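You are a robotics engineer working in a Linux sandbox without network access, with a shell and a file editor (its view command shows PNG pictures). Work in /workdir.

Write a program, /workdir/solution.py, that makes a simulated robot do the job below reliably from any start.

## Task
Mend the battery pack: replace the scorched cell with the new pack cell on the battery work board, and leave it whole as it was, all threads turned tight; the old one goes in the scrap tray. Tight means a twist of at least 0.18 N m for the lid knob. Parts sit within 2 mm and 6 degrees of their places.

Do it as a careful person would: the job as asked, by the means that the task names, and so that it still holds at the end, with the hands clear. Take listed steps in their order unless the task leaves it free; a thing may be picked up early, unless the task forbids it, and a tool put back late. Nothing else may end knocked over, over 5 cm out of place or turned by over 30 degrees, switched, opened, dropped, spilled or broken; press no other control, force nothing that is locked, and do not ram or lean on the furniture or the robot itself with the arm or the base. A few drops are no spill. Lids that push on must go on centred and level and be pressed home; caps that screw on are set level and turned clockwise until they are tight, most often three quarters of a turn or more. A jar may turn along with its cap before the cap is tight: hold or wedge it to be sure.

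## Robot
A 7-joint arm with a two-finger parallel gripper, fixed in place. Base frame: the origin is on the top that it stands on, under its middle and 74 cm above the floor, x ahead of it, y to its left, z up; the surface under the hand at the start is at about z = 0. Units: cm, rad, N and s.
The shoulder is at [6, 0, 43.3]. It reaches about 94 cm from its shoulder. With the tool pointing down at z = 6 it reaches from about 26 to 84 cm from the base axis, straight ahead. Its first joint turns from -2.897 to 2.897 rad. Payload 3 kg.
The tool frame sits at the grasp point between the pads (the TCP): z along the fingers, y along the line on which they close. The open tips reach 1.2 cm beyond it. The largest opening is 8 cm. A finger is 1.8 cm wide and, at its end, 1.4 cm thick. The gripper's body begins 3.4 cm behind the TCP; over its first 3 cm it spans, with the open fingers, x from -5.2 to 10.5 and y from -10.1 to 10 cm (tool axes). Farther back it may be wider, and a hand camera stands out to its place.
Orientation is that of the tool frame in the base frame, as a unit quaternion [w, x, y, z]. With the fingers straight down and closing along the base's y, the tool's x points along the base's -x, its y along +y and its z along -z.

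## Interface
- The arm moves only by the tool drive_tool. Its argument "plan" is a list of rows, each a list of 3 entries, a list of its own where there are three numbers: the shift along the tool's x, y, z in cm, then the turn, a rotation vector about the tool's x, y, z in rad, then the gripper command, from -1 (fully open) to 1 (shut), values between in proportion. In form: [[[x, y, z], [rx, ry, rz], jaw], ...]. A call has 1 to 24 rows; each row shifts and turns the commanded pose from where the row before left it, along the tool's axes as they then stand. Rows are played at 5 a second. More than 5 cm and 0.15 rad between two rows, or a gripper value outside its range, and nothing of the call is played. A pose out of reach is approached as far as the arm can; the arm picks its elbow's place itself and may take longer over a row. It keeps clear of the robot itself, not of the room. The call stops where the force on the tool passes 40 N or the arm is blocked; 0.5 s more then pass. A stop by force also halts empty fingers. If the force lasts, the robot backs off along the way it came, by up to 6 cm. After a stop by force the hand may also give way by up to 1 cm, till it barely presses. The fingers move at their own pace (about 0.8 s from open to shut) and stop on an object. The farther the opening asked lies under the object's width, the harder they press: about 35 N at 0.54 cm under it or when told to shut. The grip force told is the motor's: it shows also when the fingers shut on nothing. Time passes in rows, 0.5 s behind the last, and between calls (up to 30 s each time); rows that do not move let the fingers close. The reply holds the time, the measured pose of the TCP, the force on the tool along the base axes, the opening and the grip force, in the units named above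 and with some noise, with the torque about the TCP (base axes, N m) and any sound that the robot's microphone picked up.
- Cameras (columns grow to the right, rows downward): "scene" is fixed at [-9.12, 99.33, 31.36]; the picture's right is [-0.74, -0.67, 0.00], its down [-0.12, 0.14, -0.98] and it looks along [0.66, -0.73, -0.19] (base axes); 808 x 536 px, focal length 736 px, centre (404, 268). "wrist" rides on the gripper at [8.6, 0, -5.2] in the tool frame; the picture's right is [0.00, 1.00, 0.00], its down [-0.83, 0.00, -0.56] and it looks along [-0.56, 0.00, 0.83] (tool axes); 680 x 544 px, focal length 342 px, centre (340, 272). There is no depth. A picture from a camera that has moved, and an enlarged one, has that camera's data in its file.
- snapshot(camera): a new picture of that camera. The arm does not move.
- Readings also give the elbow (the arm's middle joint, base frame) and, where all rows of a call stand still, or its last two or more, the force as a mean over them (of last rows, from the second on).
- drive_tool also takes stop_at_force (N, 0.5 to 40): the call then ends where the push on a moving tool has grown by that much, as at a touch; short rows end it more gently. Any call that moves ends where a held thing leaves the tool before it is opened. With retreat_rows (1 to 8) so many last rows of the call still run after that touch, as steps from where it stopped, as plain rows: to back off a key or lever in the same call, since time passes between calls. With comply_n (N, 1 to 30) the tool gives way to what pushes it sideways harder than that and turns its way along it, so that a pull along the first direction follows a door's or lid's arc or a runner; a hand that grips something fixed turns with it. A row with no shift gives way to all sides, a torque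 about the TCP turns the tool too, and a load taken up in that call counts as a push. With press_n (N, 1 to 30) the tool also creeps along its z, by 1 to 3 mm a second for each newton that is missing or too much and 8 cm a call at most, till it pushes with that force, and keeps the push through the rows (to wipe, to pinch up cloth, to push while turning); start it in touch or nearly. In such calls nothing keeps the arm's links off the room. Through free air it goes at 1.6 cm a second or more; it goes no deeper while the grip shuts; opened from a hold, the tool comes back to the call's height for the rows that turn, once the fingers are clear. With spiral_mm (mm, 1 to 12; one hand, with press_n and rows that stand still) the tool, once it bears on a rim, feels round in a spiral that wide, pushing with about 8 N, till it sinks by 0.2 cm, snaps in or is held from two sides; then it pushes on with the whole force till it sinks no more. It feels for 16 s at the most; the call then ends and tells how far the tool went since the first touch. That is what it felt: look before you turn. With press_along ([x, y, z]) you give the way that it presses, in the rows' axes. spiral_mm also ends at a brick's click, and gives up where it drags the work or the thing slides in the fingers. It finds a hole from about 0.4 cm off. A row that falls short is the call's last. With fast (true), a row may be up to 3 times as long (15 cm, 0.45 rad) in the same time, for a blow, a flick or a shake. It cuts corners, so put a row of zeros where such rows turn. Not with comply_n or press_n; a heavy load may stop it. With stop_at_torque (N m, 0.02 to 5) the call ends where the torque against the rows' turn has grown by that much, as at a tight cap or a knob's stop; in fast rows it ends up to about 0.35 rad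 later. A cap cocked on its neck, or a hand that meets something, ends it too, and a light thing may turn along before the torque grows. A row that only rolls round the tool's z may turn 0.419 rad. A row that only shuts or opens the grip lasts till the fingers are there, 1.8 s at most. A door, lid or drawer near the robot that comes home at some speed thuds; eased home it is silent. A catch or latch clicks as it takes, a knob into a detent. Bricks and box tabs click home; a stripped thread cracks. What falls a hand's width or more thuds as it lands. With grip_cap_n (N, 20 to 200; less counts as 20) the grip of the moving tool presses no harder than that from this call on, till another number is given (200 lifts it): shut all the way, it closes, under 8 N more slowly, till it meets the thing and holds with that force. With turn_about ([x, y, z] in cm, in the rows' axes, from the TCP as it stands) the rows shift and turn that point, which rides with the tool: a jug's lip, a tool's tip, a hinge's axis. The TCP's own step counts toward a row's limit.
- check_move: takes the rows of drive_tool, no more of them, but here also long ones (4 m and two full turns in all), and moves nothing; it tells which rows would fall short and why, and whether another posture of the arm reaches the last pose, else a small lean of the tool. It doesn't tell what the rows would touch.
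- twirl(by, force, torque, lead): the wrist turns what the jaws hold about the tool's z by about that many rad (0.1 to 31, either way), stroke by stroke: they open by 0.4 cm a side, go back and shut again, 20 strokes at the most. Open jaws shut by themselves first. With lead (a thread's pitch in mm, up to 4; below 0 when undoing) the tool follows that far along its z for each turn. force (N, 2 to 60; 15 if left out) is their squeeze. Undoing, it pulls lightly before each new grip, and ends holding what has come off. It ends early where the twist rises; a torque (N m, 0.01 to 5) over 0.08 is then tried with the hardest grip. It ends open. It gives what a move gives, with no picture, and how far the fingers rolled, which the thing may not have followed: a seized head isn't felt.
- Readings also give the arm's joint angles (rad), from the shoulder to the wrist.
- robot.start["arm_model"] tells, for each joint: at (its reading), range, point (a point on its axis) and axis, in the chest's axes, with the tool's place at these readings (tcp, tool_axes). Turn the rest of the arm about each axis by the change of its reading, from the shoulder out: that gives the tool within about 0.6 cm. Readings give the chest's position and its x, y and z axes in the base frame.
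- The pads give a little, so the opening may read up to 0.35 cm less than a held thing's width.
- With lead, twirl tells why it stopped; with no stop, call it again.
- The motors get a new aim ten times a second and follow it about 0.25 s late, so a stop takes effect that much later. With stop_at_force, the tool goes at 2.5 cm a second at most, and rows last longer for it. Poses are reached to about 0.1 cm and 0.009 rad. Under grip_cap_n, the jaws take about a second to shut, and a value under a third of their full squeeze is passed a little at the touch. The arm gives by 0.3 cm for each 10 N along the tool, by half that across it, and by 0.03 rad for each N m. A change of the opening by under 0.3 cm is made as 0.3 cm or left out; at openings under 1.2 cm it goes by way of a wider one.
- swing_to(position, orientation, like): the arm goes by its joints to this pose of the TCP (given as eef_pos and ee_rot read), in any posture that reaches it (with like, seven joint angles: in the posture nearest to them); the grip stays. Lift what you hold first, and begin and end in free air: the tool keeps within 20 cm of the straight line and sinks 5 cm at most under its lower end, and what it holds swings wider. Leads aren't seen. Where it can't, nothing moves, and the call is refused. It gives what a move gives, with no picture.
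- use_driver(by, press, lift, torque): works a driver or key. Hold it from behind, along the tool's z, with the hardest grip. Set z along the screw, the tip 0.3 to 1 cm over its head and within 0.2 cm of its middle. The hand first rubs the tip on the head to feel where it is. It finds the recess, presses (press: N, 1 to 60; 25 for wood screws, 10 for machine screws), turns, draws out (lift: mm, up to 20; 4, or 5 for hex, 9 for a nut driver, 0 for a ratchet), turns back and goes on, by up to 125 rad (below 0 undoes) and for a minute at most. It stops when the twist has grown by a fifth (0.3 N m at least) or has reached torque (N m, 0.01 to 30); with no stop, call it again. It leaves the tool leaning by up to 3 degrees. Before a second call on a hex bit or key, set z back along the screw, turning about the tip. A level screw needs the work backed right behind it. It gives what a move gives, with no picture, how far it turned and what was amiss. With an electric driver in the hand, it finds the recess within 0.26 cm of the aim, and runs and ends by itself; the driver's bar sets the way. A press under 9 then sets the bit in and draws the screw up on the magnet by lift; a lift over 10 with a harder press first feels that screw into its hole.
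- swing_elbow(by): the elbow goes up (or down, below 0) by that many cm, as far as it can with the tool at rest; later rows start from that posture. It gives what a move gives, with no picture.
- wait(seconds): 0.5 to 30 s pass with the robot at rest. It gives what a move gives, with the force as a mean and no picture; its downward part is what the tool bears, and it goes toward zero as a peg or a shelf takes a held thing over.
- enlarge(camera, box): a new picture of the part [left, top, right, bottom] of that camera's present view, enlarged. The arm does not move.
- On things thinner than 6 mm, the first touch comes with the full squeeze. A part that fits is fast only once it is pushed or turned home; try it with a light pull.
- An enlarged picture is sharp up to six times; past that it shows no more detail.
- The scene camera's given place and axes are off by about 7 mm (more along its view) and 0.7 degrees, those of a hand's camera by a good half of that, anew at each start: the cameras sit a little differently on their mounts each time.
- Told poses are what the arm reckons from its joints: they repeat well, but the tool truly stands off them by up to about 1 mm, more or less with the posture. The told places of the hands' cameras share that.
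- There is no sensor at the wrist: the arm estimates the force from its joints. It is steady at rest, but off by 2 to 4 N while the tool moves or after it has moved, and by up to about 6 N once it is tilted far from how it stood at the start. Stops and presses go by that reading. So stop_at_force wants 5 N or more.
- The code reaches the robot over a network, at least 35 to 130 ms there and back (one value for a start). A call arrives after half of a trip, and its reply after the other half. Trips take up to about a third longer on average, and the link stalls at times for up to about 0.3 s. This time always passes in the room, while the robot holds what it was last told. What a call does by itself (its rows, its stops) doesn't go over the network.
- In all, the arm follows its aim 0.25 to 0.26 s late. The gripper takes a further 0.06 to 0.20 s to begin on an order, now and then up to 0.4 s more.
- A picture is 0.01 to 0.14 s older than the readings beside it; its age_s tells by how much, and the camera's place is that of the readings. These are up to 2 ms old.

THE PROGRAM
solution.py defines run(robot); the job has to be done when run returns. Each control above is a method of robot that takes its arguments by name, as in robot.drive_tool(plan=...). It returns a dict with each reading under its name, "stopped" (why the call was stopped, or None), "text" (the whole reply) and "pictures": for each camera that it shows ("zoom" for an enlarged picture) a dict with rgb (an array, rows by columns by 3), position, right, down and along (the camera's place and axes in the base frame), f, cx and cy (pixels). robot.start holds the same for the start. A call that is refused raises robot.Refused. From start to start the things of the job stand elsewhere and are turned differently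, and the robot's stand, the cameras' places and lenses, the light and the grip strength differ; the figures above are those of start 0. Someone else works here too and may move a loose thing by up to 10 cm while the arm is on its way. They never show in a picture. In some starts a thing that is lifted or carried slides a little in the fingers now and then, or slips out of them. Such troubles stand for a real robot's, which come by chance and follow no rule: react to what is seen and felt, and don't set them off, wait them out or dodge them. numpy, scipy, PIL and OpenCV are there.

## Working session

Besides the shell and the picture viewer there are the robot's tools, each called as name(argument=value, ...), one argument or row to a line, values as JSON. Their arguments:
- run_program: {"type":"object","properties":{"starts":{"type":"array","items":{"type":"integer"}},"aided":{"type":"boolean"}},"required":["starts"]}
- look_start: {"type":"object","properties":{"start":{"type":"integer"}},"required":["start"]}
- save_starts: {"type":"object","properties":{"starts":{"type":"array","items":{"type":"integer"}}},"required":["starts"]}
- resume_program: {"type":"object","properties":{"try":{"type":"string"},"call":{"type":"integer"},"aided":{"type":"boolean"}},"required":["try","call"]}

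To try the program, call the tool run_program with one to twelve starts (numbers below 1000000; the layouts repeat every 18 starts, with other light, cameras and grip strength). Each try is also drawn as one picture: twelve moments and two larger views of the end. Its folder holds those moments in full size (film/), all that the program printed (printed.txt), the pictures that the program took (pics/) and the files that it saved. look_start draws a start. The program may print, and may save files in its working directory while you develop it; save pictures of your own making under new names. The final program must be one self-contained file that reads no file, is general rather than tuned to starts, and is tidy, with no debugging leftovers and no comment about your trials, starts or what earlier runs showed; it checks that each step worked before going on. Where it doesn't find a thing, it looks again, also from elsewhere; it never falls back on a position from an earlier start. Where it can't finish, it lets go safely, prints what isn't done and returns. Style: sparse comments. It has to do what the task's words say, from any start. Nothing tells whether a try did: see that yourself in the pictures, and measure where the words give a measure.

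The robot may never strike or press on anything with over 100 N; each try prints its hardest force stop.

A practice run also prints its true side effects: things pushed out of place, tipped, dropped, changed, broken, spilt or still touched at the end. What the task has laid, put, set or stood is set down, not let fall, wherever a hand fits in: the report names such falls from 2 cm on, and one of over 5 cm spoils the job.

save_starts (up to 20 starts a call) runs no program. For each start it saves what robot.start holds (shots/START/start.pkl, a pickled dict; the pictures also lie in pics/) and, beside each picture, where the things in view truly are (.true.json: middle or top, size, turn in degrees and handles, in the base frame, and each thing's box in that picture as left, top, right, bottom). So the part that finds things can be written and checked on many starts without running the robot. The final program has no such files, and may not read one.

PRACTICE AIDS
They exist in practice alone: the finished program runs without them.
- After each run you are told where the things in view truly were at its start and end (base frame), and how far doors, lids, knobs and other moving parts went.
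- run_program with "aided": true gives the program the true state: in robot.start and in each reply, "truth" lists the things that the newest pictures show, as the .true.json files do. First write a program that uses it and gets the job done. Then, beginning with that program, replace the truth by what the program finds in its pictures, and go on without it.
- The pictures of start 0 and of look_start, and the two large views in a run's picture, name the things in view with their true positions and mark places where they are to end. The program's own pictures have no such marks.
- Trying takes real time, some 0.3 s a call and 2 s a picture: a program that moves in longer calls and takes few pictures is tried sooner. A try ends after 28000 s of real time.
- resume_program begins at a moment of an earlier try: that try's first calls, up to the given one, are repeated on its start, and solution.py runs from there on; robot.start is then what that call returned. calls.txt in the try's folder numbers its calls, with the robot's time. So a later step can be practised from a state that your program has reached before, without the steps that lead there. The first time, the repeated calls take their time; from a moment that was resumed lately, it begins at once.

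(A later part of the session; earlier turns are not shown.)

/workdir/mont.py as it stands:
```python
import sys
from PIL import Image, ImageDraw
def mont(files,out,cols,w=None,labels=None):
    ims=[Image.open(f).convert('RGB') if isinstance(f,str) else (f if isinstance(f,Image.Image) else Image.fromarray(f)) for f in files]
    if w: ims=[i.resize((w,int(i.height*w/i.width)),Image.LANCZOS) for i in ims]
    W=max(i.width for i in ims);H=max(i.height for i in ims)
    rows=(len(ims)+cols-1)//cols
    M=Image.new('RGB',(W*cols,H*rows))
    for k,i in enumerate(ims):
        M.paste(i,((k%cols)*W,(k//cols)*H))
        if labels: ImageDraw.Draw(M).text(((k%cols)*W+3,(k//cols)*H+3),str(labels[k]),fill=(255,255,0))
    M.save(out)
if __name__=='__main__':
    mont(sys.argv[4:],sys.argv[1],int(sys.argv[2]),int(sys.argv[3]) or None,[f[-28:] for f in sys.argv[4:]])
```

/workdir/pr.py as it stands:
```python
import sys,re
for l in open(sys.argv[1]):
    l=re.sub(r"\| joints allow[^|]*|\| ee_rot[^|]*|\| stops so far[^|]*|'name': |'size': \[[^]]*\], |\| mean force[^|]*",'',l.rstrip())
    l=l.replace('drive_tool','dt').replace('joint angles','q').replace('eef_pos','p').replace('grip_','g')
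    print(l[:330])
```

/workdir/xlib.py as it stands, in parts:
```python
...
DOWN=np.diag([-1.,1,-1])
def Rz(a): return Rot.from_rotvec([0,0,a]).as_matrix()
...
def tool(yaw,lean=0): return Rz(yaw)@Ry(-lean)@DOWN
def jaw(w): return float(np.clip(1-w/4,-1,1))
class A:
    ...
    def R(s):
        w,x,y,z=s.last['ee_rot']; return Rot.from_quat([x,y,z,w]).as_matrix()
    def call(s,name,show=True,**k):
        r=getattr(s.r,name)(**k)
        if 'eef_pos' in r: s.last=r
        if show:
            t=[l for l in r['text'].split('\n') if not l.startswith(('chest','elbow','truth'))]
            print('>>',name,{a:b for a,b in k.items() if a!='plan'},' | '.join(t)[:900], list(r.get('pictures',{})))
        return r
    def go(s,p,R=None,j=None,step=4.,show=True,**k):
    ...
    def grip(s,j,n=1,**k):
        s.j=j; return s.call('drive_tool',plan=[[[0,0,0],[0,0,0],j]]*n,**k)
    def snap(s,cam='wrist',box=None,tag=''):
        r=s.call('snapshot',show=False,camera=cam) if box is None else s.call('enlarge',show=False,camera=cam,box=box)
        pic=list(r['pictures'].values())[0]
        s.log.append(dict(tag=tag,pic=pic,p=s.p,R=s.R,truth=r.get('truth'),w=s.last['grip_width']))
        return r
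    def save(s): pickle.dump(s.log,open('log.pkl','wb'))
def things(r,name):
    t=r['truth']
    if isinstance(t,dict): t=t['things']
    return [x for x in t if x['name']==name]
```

View /workdir/v/a.png

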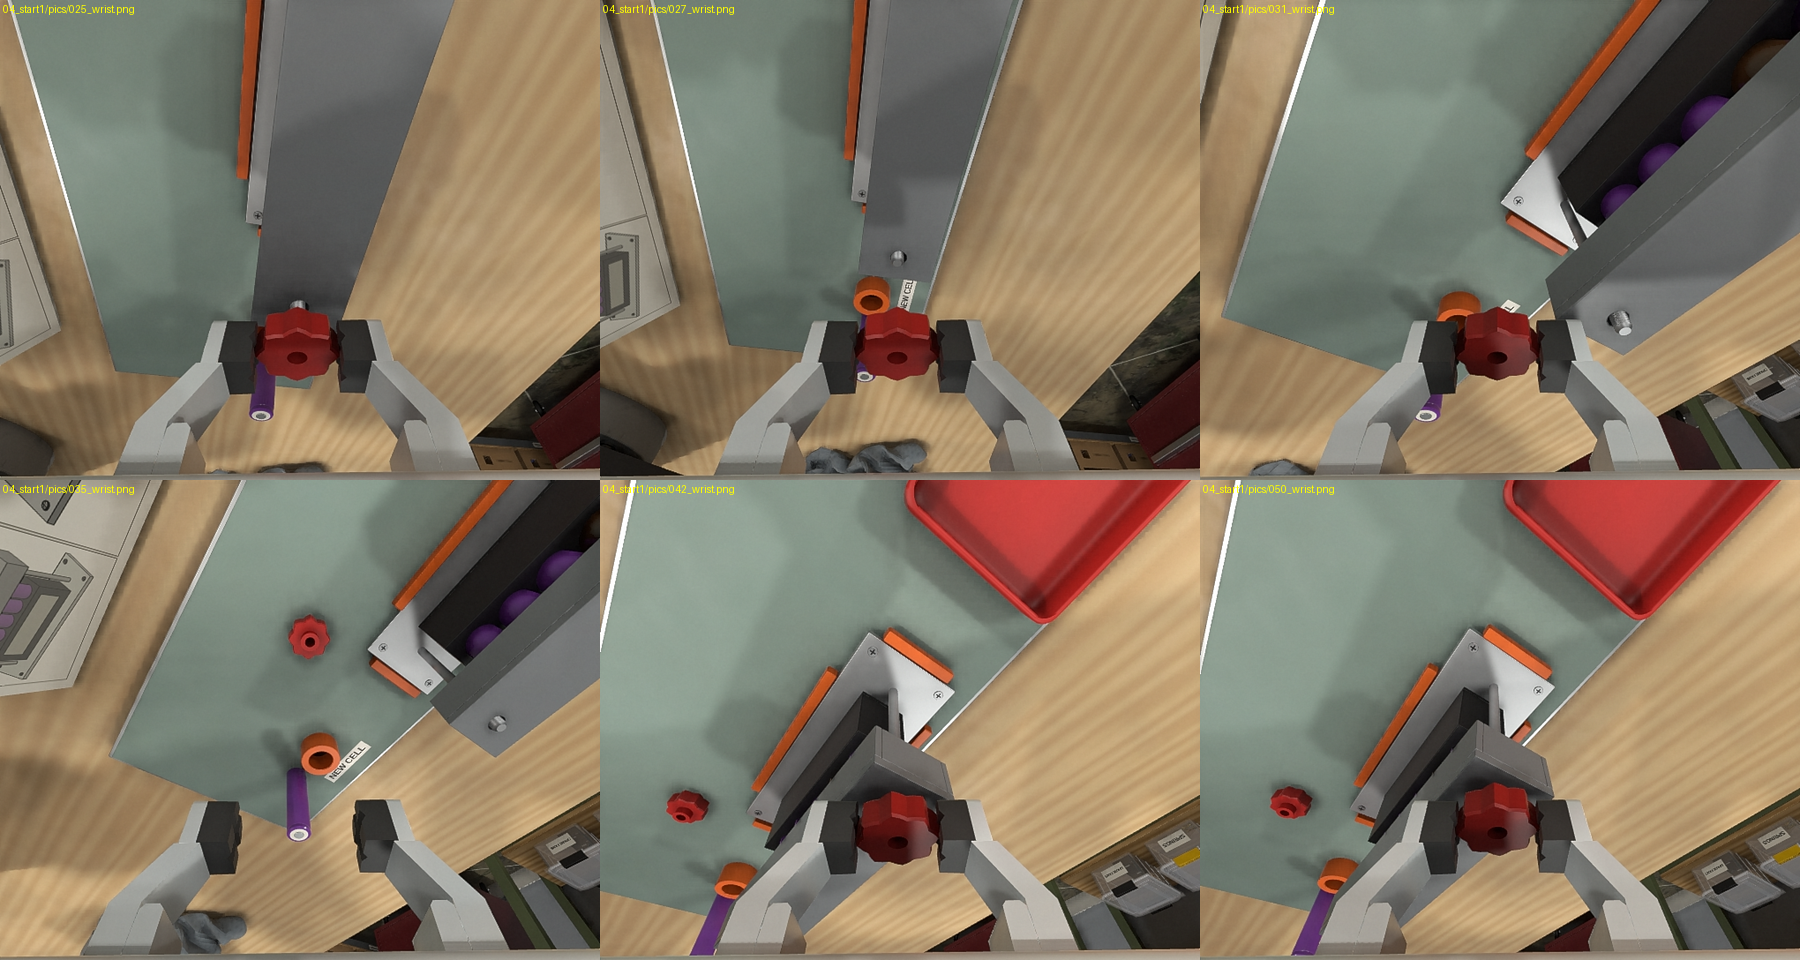

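```bash
cd /workdir; grep -o "stopped in row.*" runs/004_start1/printed.txt | cut -c1-400; cat >> xlib.py <<'E'
def goy(a,p,yaw,lean=0,j=None,step=4.,**k):
    """move with the yaw unwrapped so that joint 7 stays in range"""
    p=np.array(p,float); R0=a.R; R=tool(yaw,lean)
    y0=np.arctan2(-R0[0,1],R0[1,1]); l0=-Rot.from_matrix(Rz(-y0)@R0@DOWN.T).as_rotvec()[1]
    az=lambda p:np.arctan2(p[1],p[0]-6)
    q=a.last['joint angles'][6]+az(p)-az(a.p)
    d=(yaw-y0+np.pi)%(2*np.pi)-np.pi
    d=min([d,d-2*np.pi,d+2*np.pi],key=lambda d:abs(q-d+.785))
    if j is not None: a.j=j
    p0=a.p
    n=int(max(1,np.ceil(np.linalg.norm(p-p0)/step),np.ceil(np.hypot(d,lean-l0)/.135)))
    rows=[];Rp=R0
    for i in range(1,n+1):
        Ri=tool(y0+d*i/n,l0+(lean-l0)*i/n)
        rows.append([(Rp.T@(p-p0)/n).tolist(),Rot.from_matrix(Rp.T@Ri).as_rotvec().tolist(),a.j]);Rp=Ri
    for i in range(0,n,24):
        r=a.call('drive_tool',plan=rows[i:i+24],**k)
        if r['stopped']: break
    print('   want',p.round(2),'err',(a.p-p).round(2),Rot.from_matrix(a.R@R.T).as_rotvec().round(4))
    if np.linalg.norm(a.p-p)>1 and 'stop_at_force' not in k: a.save(); raise RuntimeError('short')
    return r
E
cat > x1.py <<'E'
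import time
def run(robot):
    t0=time.time()
    a=A(robot); a.last=a.call('wait',seconds=.5); a.j=1
    c=np.array([64.15,9.33,0]); yaw=np.radians(45)
    L=lambda x,y,z: c+Rz(yaw)@[x,y,z]
    a.call('drive_tool',plan=[[[0,0,-.15],[0,0,0],1]]*2,stop_at_force=6)
    a.call('drive_tool',plan=[[[0,0,-1],[0,0,0],1]]*3,stop_at_force=6)
    r=a.snap(); print(things(r,'lid knob'),time.time()-t0)
    a.go(a.p+[0,0,5])
    a.call('swing_to',position=L(0,0,24).tolist(),orientation=np.roll(Rot.from_matrix(tool(yaw)).as_quat(),1).tolist(),like=[.15,.4,0,2.1,0,.7,-.6])
    goy(a,L(-19,8,16),yaw); goy(a,L(-19,8,4),yaw); goy(a,L(-19,8,2.5),yaw,stop_at_force=6)
    a.snap(); a.grip(jaw(5.5)); goy(a,L(-19,8,18),yaw)
    goy(a,L(0,0,18),yaw); r=a.snap(); print(r['truth'])
    goy(a,L(0,0,9.9),yaw,step=3); a.grip(1,grip_cap_n=30); a.snap()
    goy(a,L(0,0,14),yaw,step=1,stop_at_force=10); r=a.snap(); print(r['truth']); a.snap('scene',[340,240,520,400])
    goy(a,L(0,-11,14),yaw); goy(a,L(0,-11,2.5),yaw); goy(a,L(0,-11,1),yaw,stop_at_force=6)
    a.grip(jaw(5.5)); goy(a,L(0,-11,16),yaw); r=a.snap()
    goy(a,L(0,0,16),yaw); r=a.snap(); print(r['truth']); a.snap('scene',[340,240,520,400])
    goy(a,L(0,0,14),yaw-np.pi/2,j=-1); r=a.snap()
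    goy(a,L(0,-8,14),yaw-np.pi/2); r=a.snap()
    a.save()
E
cat xlib.py x1.py > solution.py
```

```text
stopped in row 4: the force on the tool passed its limit at 43 N (the readings are from after the stop); the commanded pose is now the measured one []
stopped in row 1: the force on the tool changed by as much as was asked; the commanded pose now lies on the row's line, as far along as the tool got []
```

resume_program(
  try="004_start1",
  call=65,
  aided=true,
)

```text
start 1: the program crashed; ended at 209 s after 8 calls; force stops 2, the hardest at 109 N; side effects: bp case was pushed out of place; bp lid is still touched; bp knob is still touched; picture: runs/005_start1/film.png
truly, at the start (base frame, cm): pack cell middle [61.2, 6.3, 5.4], turned 45.0 degrees; pack cell middle [62.7, 7.8, 5.4], turned 45.0 degrees; pack cell middle [64.2, 9.4, 5.4], turned 45.0 degrees; pack cell middle [48.7, -5.8, 4.7], turned 165.0 degrees; pack cell middle [67.2, 12.4, 5.4], turned 45.0 degrees; pack lid middle [64.2, 9.4, 9.6], turned 45.0 degrees; lid knob middle [59.4, 4.5, 11.4], turned 45.0 degrees; lid knob middle [69.0, 14.2, 11.4], turned 45.0 degrees; scorched cell middle [65.7, 10.9, 5.4], turned 45.0 degrees; scrap top [78.1, 24.4, 1.8], turned 45.0 degrees; battery pack leaflet middle [42.5, 27.1, 13.3], turned 42.0 degrees; battery work board middle [60.7, 12.9, 1.6], turned 45.0 degrees
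truly, at the end (base frame, cm): pack cell middle [54.9, 8.6, 7.6], turned -144.0 degrees; pack cell middle [53.2, 7.4, 7.3], turned -143.0 degrees; pack cell middle [51.4, 6.1, 6.9], turned -143.0 degrees; pack cell middle [48.6, -5.8, 4.7], turned 165.0 degrees; pack cell middle [48.0, 3.6, 6.3], turned -143.0 degrees; pack lid middle [50.9, 5.6, 11.8], turned -144.0 degrees; lid knob middle [51.7, 6.9, 2.2], turned 33.0 degrees; lid knob middle [45.3, 1.5, 12.2], turned 90.0 degrees; scorched cell middle [49.7, 4.8, 6.6], turned -143.0 degrees; scrap top [78.1, 24.4, 1.8], turned 45.0 degrees; cell case middle [51.3, 6.0, 7.8], turned -144.0 degrees; battery work board middle [60.7, 12.9, 1.6], turned 45.0 degrees; battery pack leaflet middle [42.0, 28.2, 13.3], turned 43.0 degrees; scrap tray middle [78.1, 24.4, 2.5], turned 45.0 degrees
[1.6, 0.1, -5.8] | ft_torque: [0.09, 0.0, 0.21] | grip_width: 2.67 | grip_force: 17.8 | joint angles: [-0.85, 1.482, 1.484, 1.77, -1.517, 1.447, -3.644] | joints allow a turn about the tool's z of: [5.76, 0.0] | stops so far: 1, the hardest at 43 N []
   want [68.83 14.27 21.6 ] err [-0.05 -0.15 -0.06] [0.0035 0.0082 0.0001]
>> swing_to {'position': [64.15, 9.33, 24.0], 'orientation': [0.0, -0.3826834323650898, 0.9238795325112867, 0.0], 'like': [0.15, 0.4, 0, 2.1, 0, 0.7, -0.6]} time: 205.4 | eef_pos: [64.13, 9.34, 23.96] | ee_rot: [-0.002, -0.384, 0.923, -0.001] | force: [-0.9, 0.3, -7.2] | ft_torque: [-0.09, -0.15, 0.06] | grip_width: 2.65 | grip_force: 17.6 | joint angles: [0.138, 0.389, 0.023, 2.075, -0.017, 0.681, -0.618] | stops so far: 1, the hardest at 43 N []
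>> drive_tool {} time: 207.6 | eef_pos: [45.08, 1.6, 16.0] | ee_rot: [0.001, -0.382, 0.924, 0.0] | force: [2.4, 1.4, -4.3] | ft_torque: [-0.22, 0.01, 0.07] | grip_width: 2.67 | grip_force: 18.3 | joint angles: [0.038, 0.201, 0.003, 2.735, 0.003, 0.206, -0.745] | joints allow a turn about the tool's z of: [3.665, -3.665] | stops so far: 1, the hardest at 43 N []
   want [45.06  1.55 16.  ] err [0.02 0.05 0.  ] [ 0.0008 -0.0018 -0.0014]
>> drive_tool {} time: 209.0 | eef_pos: [45.28, 1.51, 12.17] | ee_rot: [0.011, -0.38, 0.925, 0.001] | force: [-1.5, -1.0, 5.4] | ft_torque: [0.1, -0.22, 0.12] | grip_width: 2.7 | grip_force: 19.1 | joint angles: [0.005, 0.346, 0.028, 2.705, 0.007, 0.072, -0.754] | joints allow a turn about the tool's z of: [3.665, -3.84] | stops so far: 2, the hardest at 109 N | stopped in row 4: the force on the tool passed its limit at 109 N (the readings are from after the stop); the commanded pose is now the measured one []
   want [45.06  1.55  4.  ] err [ 0.22 -0.04  8.17] [ 0.0103 -0.0196 -0.0058]
Traceback (most recent call last):
  File "solution.py", line 85, in run
    goy(a,L(-19,8,16),yaw); goy(a,L(-19,8,4),yaw); goy(a,L(-19,8,2.5),yaw,stop_at_force=6)
                            ~~~^^^^^^^^^^^^^^^^^^
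  File "solution.py", line 72, in goy
    if np.linalg.norm(a.p-p)>1 and 'stop_at_force' not in k: a.save(); raise RuntimeError('short')
                                                                       ^^^^^^^^^^^^^^^^^^^^^^^^^^^
RuntimeError: short
```

```bash
cd /workdir; python3 pr.py runs/005_start1/printed.txt | grep -v "^\[" | cut -c1-250; ls runs/005_start1/pics/*.png; python3 mont.py v/a.png 3 660 $(ls runs/005_start1/pics/*.png | tail -9)
```

```text
>> wait {'seconds': 0.5} time: 196.3 | p: [68.86, 14.18, 13.1] | force: [-0.8, 0.0, -3.8] | ft_torque: [0.04, 0.09, 0.15] | gwidth: 2.67 | gforce: 17.5 | q: [-0.792, 1.452, 1.276, 1.733, -1.517, 1.236, -3.644] 
>> dt {'stop_at_force': 6} time: 197.3 | p: [68.86, 14.17, 13.27] | force: [-2.3, -0.9, -7.6] | ft_torque: [0.09, -0.23, 0.13] | gwidth: 2.67 | gforce: 17.0 | q: [-0.794, 1.449, 1.278, 1.737, -1.515, 1.234, -3.643] 
>> dt {'stop_at_force': 6} time: 199.2 | p: [68.83, 14.27, 16.6] | force: [0.6, 0.0, -4.4] | ft_torque: [0.12, -0.08, 0.05] | gwidth: 2.67 | gforce: 17.6 | q: [-0.812, 1.417, 1.33, 1.758, -1.485, 1.285, -3.641] 
>> dt {} time: 200.3 | p: [68.78, 14.12, 21.54] | force: [1.6, 0.1, -5.8] | ft_torque: [0.09, 0.0, 0.21] | gwidth: 2.67 | gforce: 17.8 | q: [-0.85, 1.482, 1.484, 1.77, -1.517, 1.447, -3.644] 
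   want [68.83 14.27 21.6 ] err [-0.05 -0.15 -0.06] [0.0035 0.0082 0.0001]
>> swing_to {'position': [64.15, 9.33, 24.0], 'orientation': [0.0, -0.3826834323650898, 0.9238795325112867, 0.0], 'like': [0.15, 0.4, 0, 2.1, 0, 0.7, -0.6]} time: 205.4 | p: [64.13, 9.34, 23.96] | force: [-0.9, 0.3, -7.2] | ft_torque: [-0.09, -0.15, 
>> dt {} time: 207.6 | p: [45.08, 1.6, 16.0] | force: [2.4, 1.4, -4.3] | ft_torque: [-0.22, 0.01, 0.07] | gwidth: 2.67 | gforce: 18.3 | q: [0.038, 0.201, 0.003, 2.735, 0.003, 0.206, -0.745] 
   want [45.06  1.55 16.  ] err [0.02 0.05 0.  ] [ 0.0008 -0.0018 -0.0014]
>> dt {} time: 209.0 | p: [45.28, 1.51, 12.17] | force: [-1.5, -1.0, 5.4] | ft_torque: [0.1, -0.22, 0.12] | gwidth: 2.7 | gforce: 19.1 | q: [0.005, 0.346, 0.028, 2.705, 0.007, 0.072, -0.754] | stopped in row 4: the force on the tool passed its limit 
   want [45.06  1.55  4.  ] err [ 0.22 -0.04  8.17] [ 0.0103 -0.0196 -0.0058]
Traceback (most recent call last):
  File "solution.py", line 85, in run
    goy(a,L(-19,8,16),yaw); goy(a,L(-19,8,4),yaw); goy(a,L(-19,8,2.5),yaw,stop_at_force=6)
                            ~~~^^^^^^^^^^^^^^^^^^
  File "solution.py", line 72, in goy
    if np.linalg.norm(a.p-p)>1 and 'stop_at_force' not in k: a.save(); raise RuntimeError('short')
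                                                                       ^^^^^^^^^^^^^^^^^^^^^^^^^^^
RuntimeError: short
runs/005_start1/pics/079_wrist.png
runs/005_start1/pics/083_wrist.png
```

View /workdir/v/a.png

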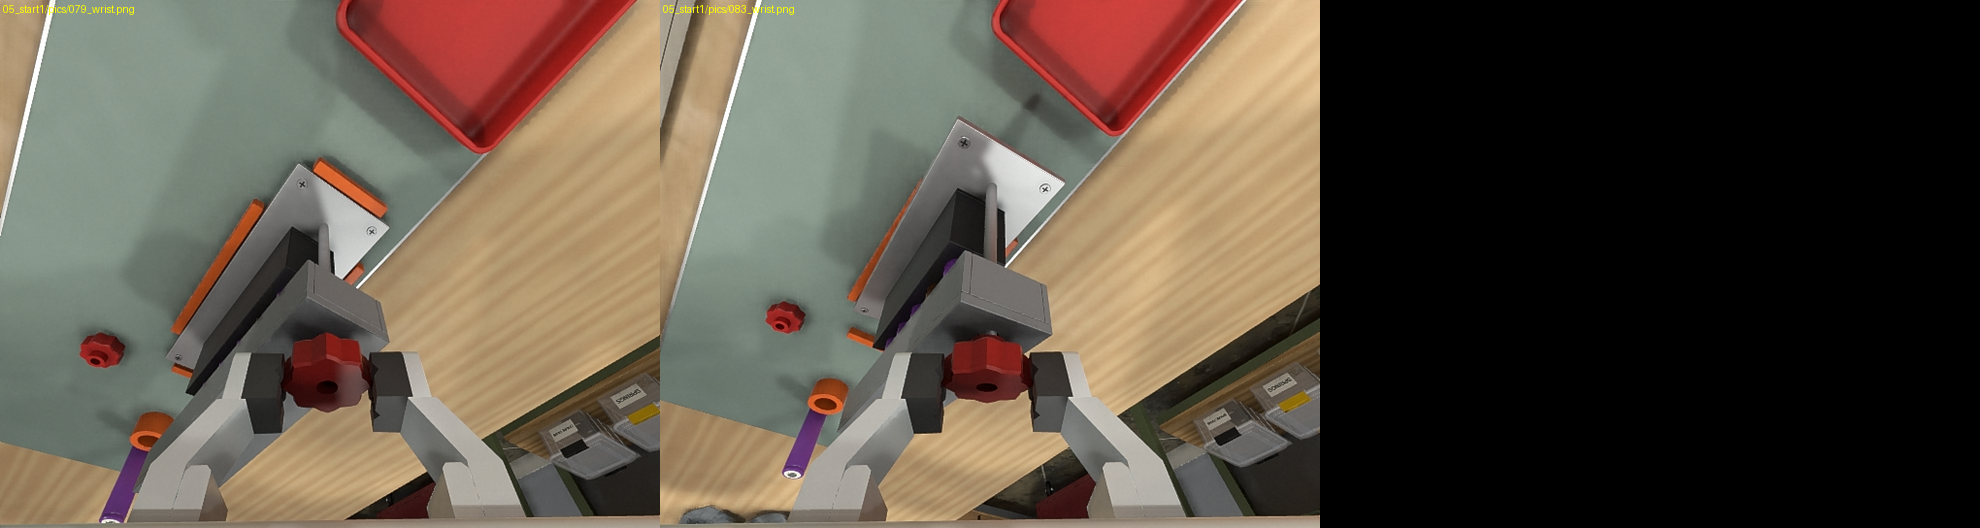

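```bash
cd /workdir; cat > xlib.py <<'E'
import numpy as np, pickle, time
from scipy.spatial.transform import Rotation as Rot
DOWN=np.diag([-1.,1,-1])
def Rz(a): return Rot.from_rotvec([0,0,a]).as_matrix()
def Ry(a): return Rot.from_rotvec([0,a,0]).as_matrix()
def tool(yaw,lean=0): return Rz(yaw)@Ry(-lean)@DOWN
def jaw(w): return float(np.clip(1-w/4,-1,1))
az=lambda p:np.arctan2(p[1],p[0]-6)
class A:
    def __init__(s,robot,resume=False):
        s.r=robot; s.last=robot.start; s.j=-1.; s.log=[]; s.t0=time.time()
        if resume: s.call('wait',seconds=.5)
        if s.last['grip_force']>5: s.j=1.
        elif s.last['grip_width']<7.9: s.j=jaw(s.last['grip_width'])
        s.cp,s.cR=s.p,s.R
    @property
    def p(s): return np.array(s.last['eef_pos'],float)
    @property
    def R(s):
        w,x,y,z=s.last['ee_rot']; return Rot.from_quat([x,y,z,w]).as_matrix()
    @property
    def yaw(s): return np.arctan2(-s.cR[0,1],s.cR[1,1])
    @property
    def q7(s): return s.last['joint angles'][6]
    def call(s,name,**k):
        r=getattr(s.r,name)(**k)
        if 'eef_pos' in r:
            s.last=r
            extra=[l for l in r['text'].split('\n') if not l.startswith(('chest','elbow','truth','time','eef','ee_','force','mean','ft_','grip_','joint','stops so'))]
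            e='' if not hasattr(s,'cp') else f"e{(s.p-s.cp).round(2)}{(Rot.from_matrix(s.R@s.cR.T).as_rotvec()*1000).round()}"
            print(f"#{s.r._n} {r['time']} {time.time()-s.t0:.0f} {name[:5]}",{a:b for a,b in k.items() if a!='plan'} or '',r['eef_pos'],e,'F',r['force'],'Tz',r['ft_torque'][2],'g',r['grip_width'],r['grip_force'],'q7',s.q7,' | '.join(extra)[:200])
        return r
    def path(s,poses,**k):
        for i in range(0,len(poses),24):
            rows=[]; p0=s.cp
            for p,R,j in poses[i:i+24]:
                rows.append([(s.cR.T@(p-s.cp)).tolist(),Rot.from_matrix(s.cR.T@R).as_rotvec().tolist(),j]); s.cp,s.cR,s.j=p,R,j
            r=s.call('drive_tool',plan=rows,**k)
            if r['stopped'] or 'press_n' in k:
                if r['stopped'] and 'on the row' in r['text'] and np.linalg.norm(s.cp-p0)>1e-3:
                    d=(s.cp-p0)/np.linalg.norm(s.cp-p0); s.cp=p0+d*((s.p-p0)@d)
                else: s.cp,s.cR=s.p,s.R
                if r['stopped']: break
        return r
    def go(s,p,yaw=None,lean=0,j=None,step=4.,**k):
        p=np.array(p,float); y0=s.yaw; l0=-Rot.from_matrix(Rz(-y0)@s.cR@DOWN.T).as_rotvec()[1]
        yaw=y0 if yaw is None else yaw
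        q=s.q7+az(p)-az(s.p); d=(yaw-y0+np.pi)%(2*np.pi)-np.pi
        d=min([d,d-2*np.pi,d+2*np.pi],key=lambda d:abs(q-d+.785))
        j=s.j if j is None else j; p0=s.cp
        n=int(max(1,np.ceil(np.linalg.norm(p-p0)/step),np.ceil(np.hypot(d,lean-l0)/.135)))
        r=s.path([(p0+(p-p0)*i/n,tool(y0+d*i/n,l0+(lean-l0)*i/n),j) for i in range(1,n+1)],**k)
        if np.linalg.norm(s.p-p)>1 and 'stop_at_force' not in k and 'press_n' not in k: s.save(); raise RuntimeError('short')
        return r
    def roll(s,d,dz,j,**k):
        n=int(np.ceil(abs(d)/.41)); p0,y0=s.cp,s.yaw
        pre=[(p0,s.cR,j)] if j!=s.j else []
        return s.path(pre+[(p0+[0,0,dz*i/n],Rz(d*i/n)@s.cR,j) for i in range(1,n+1)],**k)
    def grip(s,j,n=1,**k): return s.path([(s.cp,s.cR,j)]*n,**k)
    def snap(s,cam='wrist',box=None,tag=''):
        r=s.call('snapshot',camera=cam) if box is None else s.call('enlarge',camera=cam,box=box)
        pic=list(r['pictures'].values())[0]
        s.log.append(dict(tag=tag,pic=pic,p=s.p,R=s.R,truth=r.get('truth'),w=s.last['grip_width']))
        return r
    def zoom(s,cam,P,half,tag=''):
        c=s.r.start['pictures'][cam] if cam=='scene' and 'scene' in s.r.start['pictures'] else SCENE
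        d=np.array(P)-c['position']; z=d@c['along']; u=c['cx']+c['f']*(d@c['right'])/z; v=c['cy']+c['f']*(d@c['down'])/z; h=c['f']*half/z
        return s.snap(cam,[int(max(0,u-1.5*h)),int(max(0,v-h)),int(min(808,u+1.5*h)),int(min(536,v+h))],tag)
    def save(s): pickle.dump(s.log,open('log.pkl','wb'))
def things(r,name): return [x for x in r['truth'] if x['name']==name]
def show(r,*names): print('   T',[(x['name'],x.get('centre'),x.get('yaw'),x.get('tilt'),x.get('foot_top_z')) for x in r['truth'] if any(n in x['name'] for n in names)])
E
cat > x1.py <<'E'
def run(robot):
    a=A(robot)
    lid=things(robot.start,'pack lid')[0]
    ks=[np.array(k['centre']) for k in things(robot.start,'lid knob')]
    c=(np.array(lid['centre'])+ks[0]+ks[1])/3; c[2]=0; yaw=np.radians(lid['yaw'])
    L=lambda x,y,z: c+Rz(yaw)@[x,y,z]
    ty=yaw if abs((yaw-az(c)+np.pi)%(2*np.pi)-np.pi)<1.6 else yaw+np.pi
    a.go([*a.p[:2],36]); a.go(L(0,0,36),ty); a.snap(tag='top')
    for yy,off,z in ((0,0,24),(np.pi/2,2,18),(np.pi,4,22),(-np.pi/2,2,18)):
        a.go(L(0,0,z)+Rz(ty+yy)@[off,0,0],ty+yy); a.snap(tag='cal')
    a.go(L(0,0,18),ty)
    for i in range(4): a.go(a.cp+[.02,0,0])
    a.grip(-1,3)
    for i in range(3): a.go(a.cp+[0,-.05,0])
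    parks=[L(-13,9,0),L(-17,9,0)]
    for sx,park in zip((-1,1),parks):
        K=L(6.8*sx,0,12.3)
        a.go(K+[0,0,4],az(K)-1.9,j=jaw(3.8)); a.go(K,step=1.5); a.snap(tag='knob')
        st=5.3
        for i in range(5):
            a.roll(st,st/62.83,1)
            if i<4: a.roll(-st,0,jaw(3.7))
        a.go(a.cp+[0,0,.8],step=.4); r=a.snap(tag='knob up'); show(r,'knob','case')
        a.go(a.cp+[0,0,3]); a.go(park+[0,0,16],ty); a.go(park+[0,0,4.2],step=3); a.go(park+[0,0,2.5],stop_at_force=5)
        a.snap(tag='knob down'); a.grip(jaw(4)); a.go(park+[0,0,16]); r=a.snap(tag='parked'); show(r,'knob')
    a.go(L(0,0,16),ty,j=jaw(5.5)); a.snap(tag='lid'); a.go(L(0,0,10),step=2); a.snap(tag='lid open'); a.grip(1); a.snap(tag='lid held')
    a.go(L(0,0,14),step=.8); r=a.snap(tag='lid up'); print(r['truth']); a.zoom('scene',L(0,0,12),9)
    P=L(-20,-10,0)
    a.go(P+[0,0,16]); a.go(P+[0,0,2.6],step=3); a.go(P+[0,0,.8],stop_at_force=5)
    a.grip(jaw(5.5)); a.go(P+[0,0,16]); r=a.snap(tag='lid parked')
    a.go(L(0,0,16),ty); r=a.snap(tag='pcb'); print(r['truth']); a.zoom('scene',L(0,0,8),7)
    a.go(L(0,0,14),ty+np.pi/2,j=-1); r=a.snap(tag='pcb')
    a.go(L(0,0,16)+Rz(ty+np.pi/2)@[7,0,0]); r=a.snap(tag='pcb')
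    a.save()
E
cat xlib.py x1.py > solution.py
```

```text
(no output)
```

run_program(
  starts=[3,6],
  aided=true,
)

```text
start 3: the program ran to its end; ended at 151 s after 87 calls; force stops 0; side effects: none; picture: runs/006_start3/film.png
truly, at the start (base frame, cm): pack cell middle [57.7, -23.8, 5.4], turned 0.0 degrees; pack cell middle [59.8, -23.8, 5.4], turned 0.0 degrees; pack cell middle [62.0, -23.8, 5.4], turned 0.0 degrees; pack cell middle [73.9, -24.7, 4.7], turned 129.0 degrees; pack cell middle [66.3, -23.8, 5.4], turned 0.0 degrees; pack lid middle [62.0, -23.8, 9.6], turned 0.0 degrees; lid knob middle [55.2, -23.8, 11.4], turned 0.0 degrees; lid knob middle [68.8, -23.8, 11.4], turned 0.0 degrees; scorched cell middle [64.1, -23.8, 5.4], turned 0.0 degrees; scrap top [82.5, -23.0, 1.8], turned 0.0 degrees; battery pack leaflet middle [61.8, 3.1, 13.3], turned 1.0 degrees; battery work board middle [62.0, -18.8, 1.6], turned 0.0 degrees; cell case middle [62.0, -23.8, 6.4], turned 0.0 degrees
truly, at the end (base frame, cm): pack cell middle [57.7, -23.8, 5.5], turned 0.0 degrees; pack cell middle [59.9, -23.8, 5.5], turned 0.0 degrees; pack cell middle [62.0, -23.8, 5.5], turned 1.0 degrees; pack cell middle [73.9, -24.7, 4.7], turned 129.0 degrees; pack cell middle [66.3, -23.8, 5.5], turned 0.0 degrees; contact board middle [62.0, -23.8, 9.5], turned 0.0 degrees; pack lid middle [42.1, -33.9, 1.1], turned 0.0 degrees; lid knob middle [49.2, -14.9, 2.2], turned -92.0 degrees; lid knob middle [45.0, -14.9, 2.2], turned -95.0 degrees; scorched cell middle [64.2, -23.8, 5.5], turned 0.0 degrees; scrap top [82.5, -23.0, 1.8], turned 0.0 degrees; cell case middle [62.0, -23.8, 6.4], turned 0.0 degrees; battery work board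 middle [62.0, -18.8, 1.6], turned 0.0 degrees; battery pack leaflet middle [61.8, 3.1, 13.3], turned 1.0 degrees; scrap tray middle [82.5, -23.0, 2.5], turned 0.0 degrees
, 1.57] e[ 0.02 -0.21 -0.02][ 0. -4. 10.] F [-1.5, 0.5, 0.3] Tz 0.09 g 5.49 0.1 q7 -0.707 
#80 145.3 320 drive  [42.0, -33.94, 16.0] e[ 0.   -0.14  0.  ][-2. -4. 10.] F [-2.0, -1.3, -1.2] Tz -0.18 g 5.49 0.0 q7 -0.728 
#82 147.1 323 drive  [62.01, -23.79, 15.99] e[ 0.01  0.01 -0.01][-2.  2.  6.] F [-1.6, -0.7, 0.4] Tz -0.02 g 5.49 0.1 q7 -0.351 
[{'name': 'pack cell', 'centre': [57.7, -23.8, 5.5], 'size': [1.8, 1.8, 6.5], 'yaw': 0.0, 'tilt': 0, 'foot_top_z': [2.2, 8.7]}, {'name': 'pack cell', 'centre': [59.9, -23.8, 5.5], 'size': [1.8, 1.8, 6.5], 'yaw': 0.0, 'tilt': 0, 'foot_top_z': [2.2, 8.7]}, {'name': 'pack cell', 'centre': [62.0, -23.8, 5.5], 'size': [1.8, 1.8, 6.5], 'yaw': 1.0, 'tilt': 0, 'foot_top_z': [2.2, 8.7]}, {'name': 'pack cell', 'centre': [73.9, -24.7, 4.7], 'size': [1.8, 1.8, 6.5], 'yaw': 129.0, 'tilt': 0, 'foot_top_z': [1.4, 7.9]}, {'name': 'pack cell', 'centre': [66.3, -23.8, 5.5], 'size': [1.8, 1.8, 6.5], 'yaw': 0.0, 'tilt': 0, 'foot_top_z': [2.2, 8.7]}, {'name': 'contact board', 'centre': [62.0, -23.8, 9.5], 'size': [15.2, 2.6, 1.5], 'yaw': 0.0, 'tilt': 0, 'foot_top_z': [8.7, 10.2]}, {'name': 'pack lid', 'centre': [42.1, -33.9, 1.1], 'size': [16.2, 3.6, 2.2], 'yaw': 0.0, 'tilt': 0, 'foot_top_z': [0.0, 2.2]}, {'name': 'lid knob', 'centre': [49.2, -14.9, 2.2], 'size': [2.8, 2.8, 1.5], 'yaw': -92.0, 'tilt': 0, 'foot_top_z': [1.4, 2.9]}, {'name': 'lid knob', 'centre': [45.0, -14.9, 2.2], 'size': [2.8, 2.8, 1.5], 'yaw': -95.0, 'tilt': 0, 'foot_top_z': [1.4, 2.9]}, {'name': 'scorched cell', 'centre': [64.2, -23.8, 5.5], 'size': [1.8, 1.8, 6.5], 'yaw': 0.0, 'tilt': 0, 'foot_top_z': [2.2, 8.7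]}, {'name': 'scrap', 'top': [82.5, -23.0, 1.8], 'size': [11.4, 8.4], 'yaw': 0.0}, {'name': 'cell case', 'centre': [62.0, -23.8, 6.4], 'size': [18.0, 6.4, 9.9], 'yaw': 0.0, 'tilt': 0, 'foot_top_z': [1.4, 11.3]}, {'name': 'battery work board', 'centre': [62.0, -18.8, 1.6], 'size': [58.0, 20.0, 3.2], 'yaw': 0.0, 'tilt': 0, 'foot_top_z': [0.0, 3.2]}, {'name': 'scrap tray', 'centre': [82.5, -23.0, 2.5], 'size': [12.0, 9.0, 2.2], 'yaw': 0.0, 'tilt': 0, 'foot_top_z': [1.4, 3.6]}, {'name': 'battery pack leaflet', 'centre': [61.8, 3.1, 13.3], 'size': [42.0, 19.3, 26.5], 'yaw': 1.0, 'tilt': 0, 'foot_top_z': [0.0, 26.5]}]
#85 150.2 328 drive  [61.96, -23.8, 13.9] e[-0.04  0.   -0.1 ][-4. -1.  8.] F [-0.1, 0.2, 0.8] Tz -0.24 g 8.0 0.1 q7 -1.7 
#87 151.3 330 drive  [61.92, -16.82, 15.94] e[-0.08 -0.02 -0.06][-4. -1.  6.] F [-0.2, -1.5, 0.4] Tz -0.27 g 8.0 0.1 q7 -1.585

start 6: the program ran to its end; ended at 152 s after 87 calls; force stops 0; side effects: none; picture: runs/006_start6/film.png
truly, at the start (base frame, cm): pack cell middle [50.6, 16.9, 5.4], turned 45.0 degrees; pack cell middle [52.1, 18.4, 5.4], turned 45.0 degrees; pack cell middle [53.6, 19.9, 5.4], turned 45.0 degrees; pack cell middle [54.5, 30.3, 4.7], turned -109.0 degrees; pack cell middle [56.6, 23.0, 5.4], turned 45.0 degrees; pack lid middle [53.6, 19.9, 9.6], turned 45.0 degrees; lid knob middle [48.8, 15.1, 11.4], turned 45.0 degrees; lid knob middle [58.4, 24.7, 11.4], turned 45.0 degrees; scorched cell middle [55.1, 21.5, 5.4], turned 45.0 degrees; scrap top [67.5, 35.0, 1.8], turned 45.0 degrees; battery pack leaflet middle [34.1, 40.1, 13.3], turned 40.0 degrees; battery work board middle [50.1, 23.5, 1.6], turned 45.0 degrees; cell case middle [53.6, 19.9, 6.4], turned 45.0 degrees
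truly, at the end (base frame, cm): pack cell middle [50.6, 16.8, 5.5], turned 45.0 degrees; pack cell middle [52.1, 18.3, 5.5], turned 45.0 degrees; pack cell middle [53.6, 19.9, 5.5], turned 45.0 degrees; pack cell middle [54.5, 30.3, 4.7], turned -109.0 degrees; pack cell middle [56.6, 22.9, 5.5], turned 45.0 degrees; contact board middle [53.6, 19.8, 9.5], turned 45.0 degrees; pack lid middle [46.6, -1.4, 1.1], turned 45.0 degrees; lid knob middle [38.1, 16.9, 2.2], turned -46.0 degrees; lid knob middle [35.1, 14.1, 2.2], turned -53.0 degrees; scorched cell middle [55.1, 21.4, 5.5], turned 45.0 degrees; scrap top [67.5, 35.0, 1.8], turned 45.0 degrees; cell case middle [53.6, 19.9, 6.4], turned 45.0 degrees; battery work board middle [50.1, 23.5, 1.6], turned 45.0 degrees; battery pack leaflet middle [34.1, 40.1, 13.3], turned 40.0 degrees; scrap tray middle [67.5, 35.0, 2.5], turned 45.0 degrees
.57, -1.39, 1.45] e[ 0.04 -0.08 -0.01][0. 0. 3.] F [1.0, -0.7, -2.2] Tz -0.08 g 5.51 0.1 q7 -0.426 
#80 144.9 323 drive  [46.49, -1.34, 15.99] e[-0.04 -0.03 -0.01][ 1. -2.  3.] F [2.9, 0.0, -0.8] Tz -0.09 g 5.51 0.0 q7 -0.595 
#82 147.5 328 drive  [53.57, 19.79, 16.0] e[-0.03 -0.11  0.  ][0. 0. 3.] F [2.5, -2.1, -1.3] Tz -0.03 g 5.51 0.0 q7 -0.147 
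[{'name': 'pack cell', 'centre': [50.6, 16.8, 5.5], 'size': [1.8, 1.8, 6.5], 'yaw': 45.0, 'tilt': 0, 'foot_top_z': [2.2, 8.7]}, {'name': 'pack cell', 'centre': [52.1, 18.3, 5.5], 'size': [1.8, 1.8, 6.5], 'yaw': 45.0, 'tilt': 0, 'foot_top_z': [2.2, 8.7]}, {'name': 'pack cell', 'centre': [53.6, 19.9, 5.5], 'size': [1.8, 1.8, 6.5], 'yaw': 45.0, 'tilt': 0, 'foot_top_z': [2.2, 8.7]}, {'name': 'pack cell', 'centre': [54.5, 30.3, 4.7], 'size': [1.8, 1.8, 6.5], 'yaw': -109.0, 'tilt': 0, 'foot_top_z': [1.4, 7.9]}, {'name': 'pack cell', 'centre': [56.6, 22.9, 5.5], 'size': [1.8, 1.8, 6.5], 'yaw': 45.0, 'tilt': 0, 'foot_top_z': [2.2, 8.7]}, {'name': 'contact board', 'centre': [53.6, 19.8, 9.5], 'size': [15.2, 2.6, 1.5], 'yaw': 45.0, 'tilt': 0, 'foot_top_z': [8.7, 10.2]}, {'name': 'pack lid', 'centre': [46.6, -1.4, 1.1], 'size': [16.2, 3.6, 2.2], 'yaw': 45.0, 'tilt': 0, 'foot_top_z': [0.0, 2.2]}, {'name': 'lid knob', 'centre': [38.1, 16.9, 2.2], 'size': [2.8, 2.8, 1.5], 'yaw': -46.0, 'tilt': 0, 'foot_top_z': [1.4, 2.9]}, {'name': 'lid knob', 'centre': [35.1, 14.1, 2.2], 'size': [2.8, 2.8, 1.5], 'yaw': -53.0, 'tilt': 0, 'foot_top_z': [1.4, 2.9]}, {'name': 'scorched cell', 'centre': [55.1, 21.4, 5.5], 'size': [1.8, 1.8, 6.5], 'yaw': 45.0, 'tilt': 0, 'foot_top_z': [2.2, 8.7]}, {'name': 'scrap', 'top': [67.5, 35.0, 1.8], 'size': [11.4, 8.4], 'yaw': 45.0}, {'name': 'cell case', 'centre': [53.6, 19.9, 6.4], 'size': [18.0, 6.4, 9.9], 'yaw': 45.0, 'tilt': 0, 'foot_top_z': [1.4, 11.3]}, {'name': 'battery work board', 'centre': [50.1, 23.5, 1.6], 'size': [58.0, 20.0, 3.2], 'yaw': 45.0, 'tilt': 0, 'foot_top_z': [0.0, 3.2]}, {'name': 'scrap tray', 'centre': [67.5, 35.0, 2.5], 'size': [12.0, 9.0, 2.2], 'yaw': 45.0, 'tilt': 0, 'foot_top_z': [1.4, 3.6]}, {'name': 'battery pack leaflet', 'centre':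 [34.1, 40.1, 13.3], 'size': [42.0, 19.3, 26.5], 'yaw': 40.0, 'tilt': 0, 'foot_top_z': [0.0, 26.5]}]
#85 151.3 335 drive  [53.56, 19.95, 13.97] e[-0.04  0.05 -0.03][2. 6. 1.] F [1.4, -0.8, 0.4] Tz 0.09 g 8.01 0.1 q7 -1.477 
#87 152.3 337 drive  [48.57, 24.81, 15.94] e[-0.08 -0.04 -0.06][0. 0. 1.] F [3.5, -1.4, -0.3] Tz -0.14 g 8.01 0.0 q7 -1.358
```

```bash
cd /workdir; ls runs
```

```text
002_start1
003_start1
004_start1
005_start1
006_start3
006_start6
```

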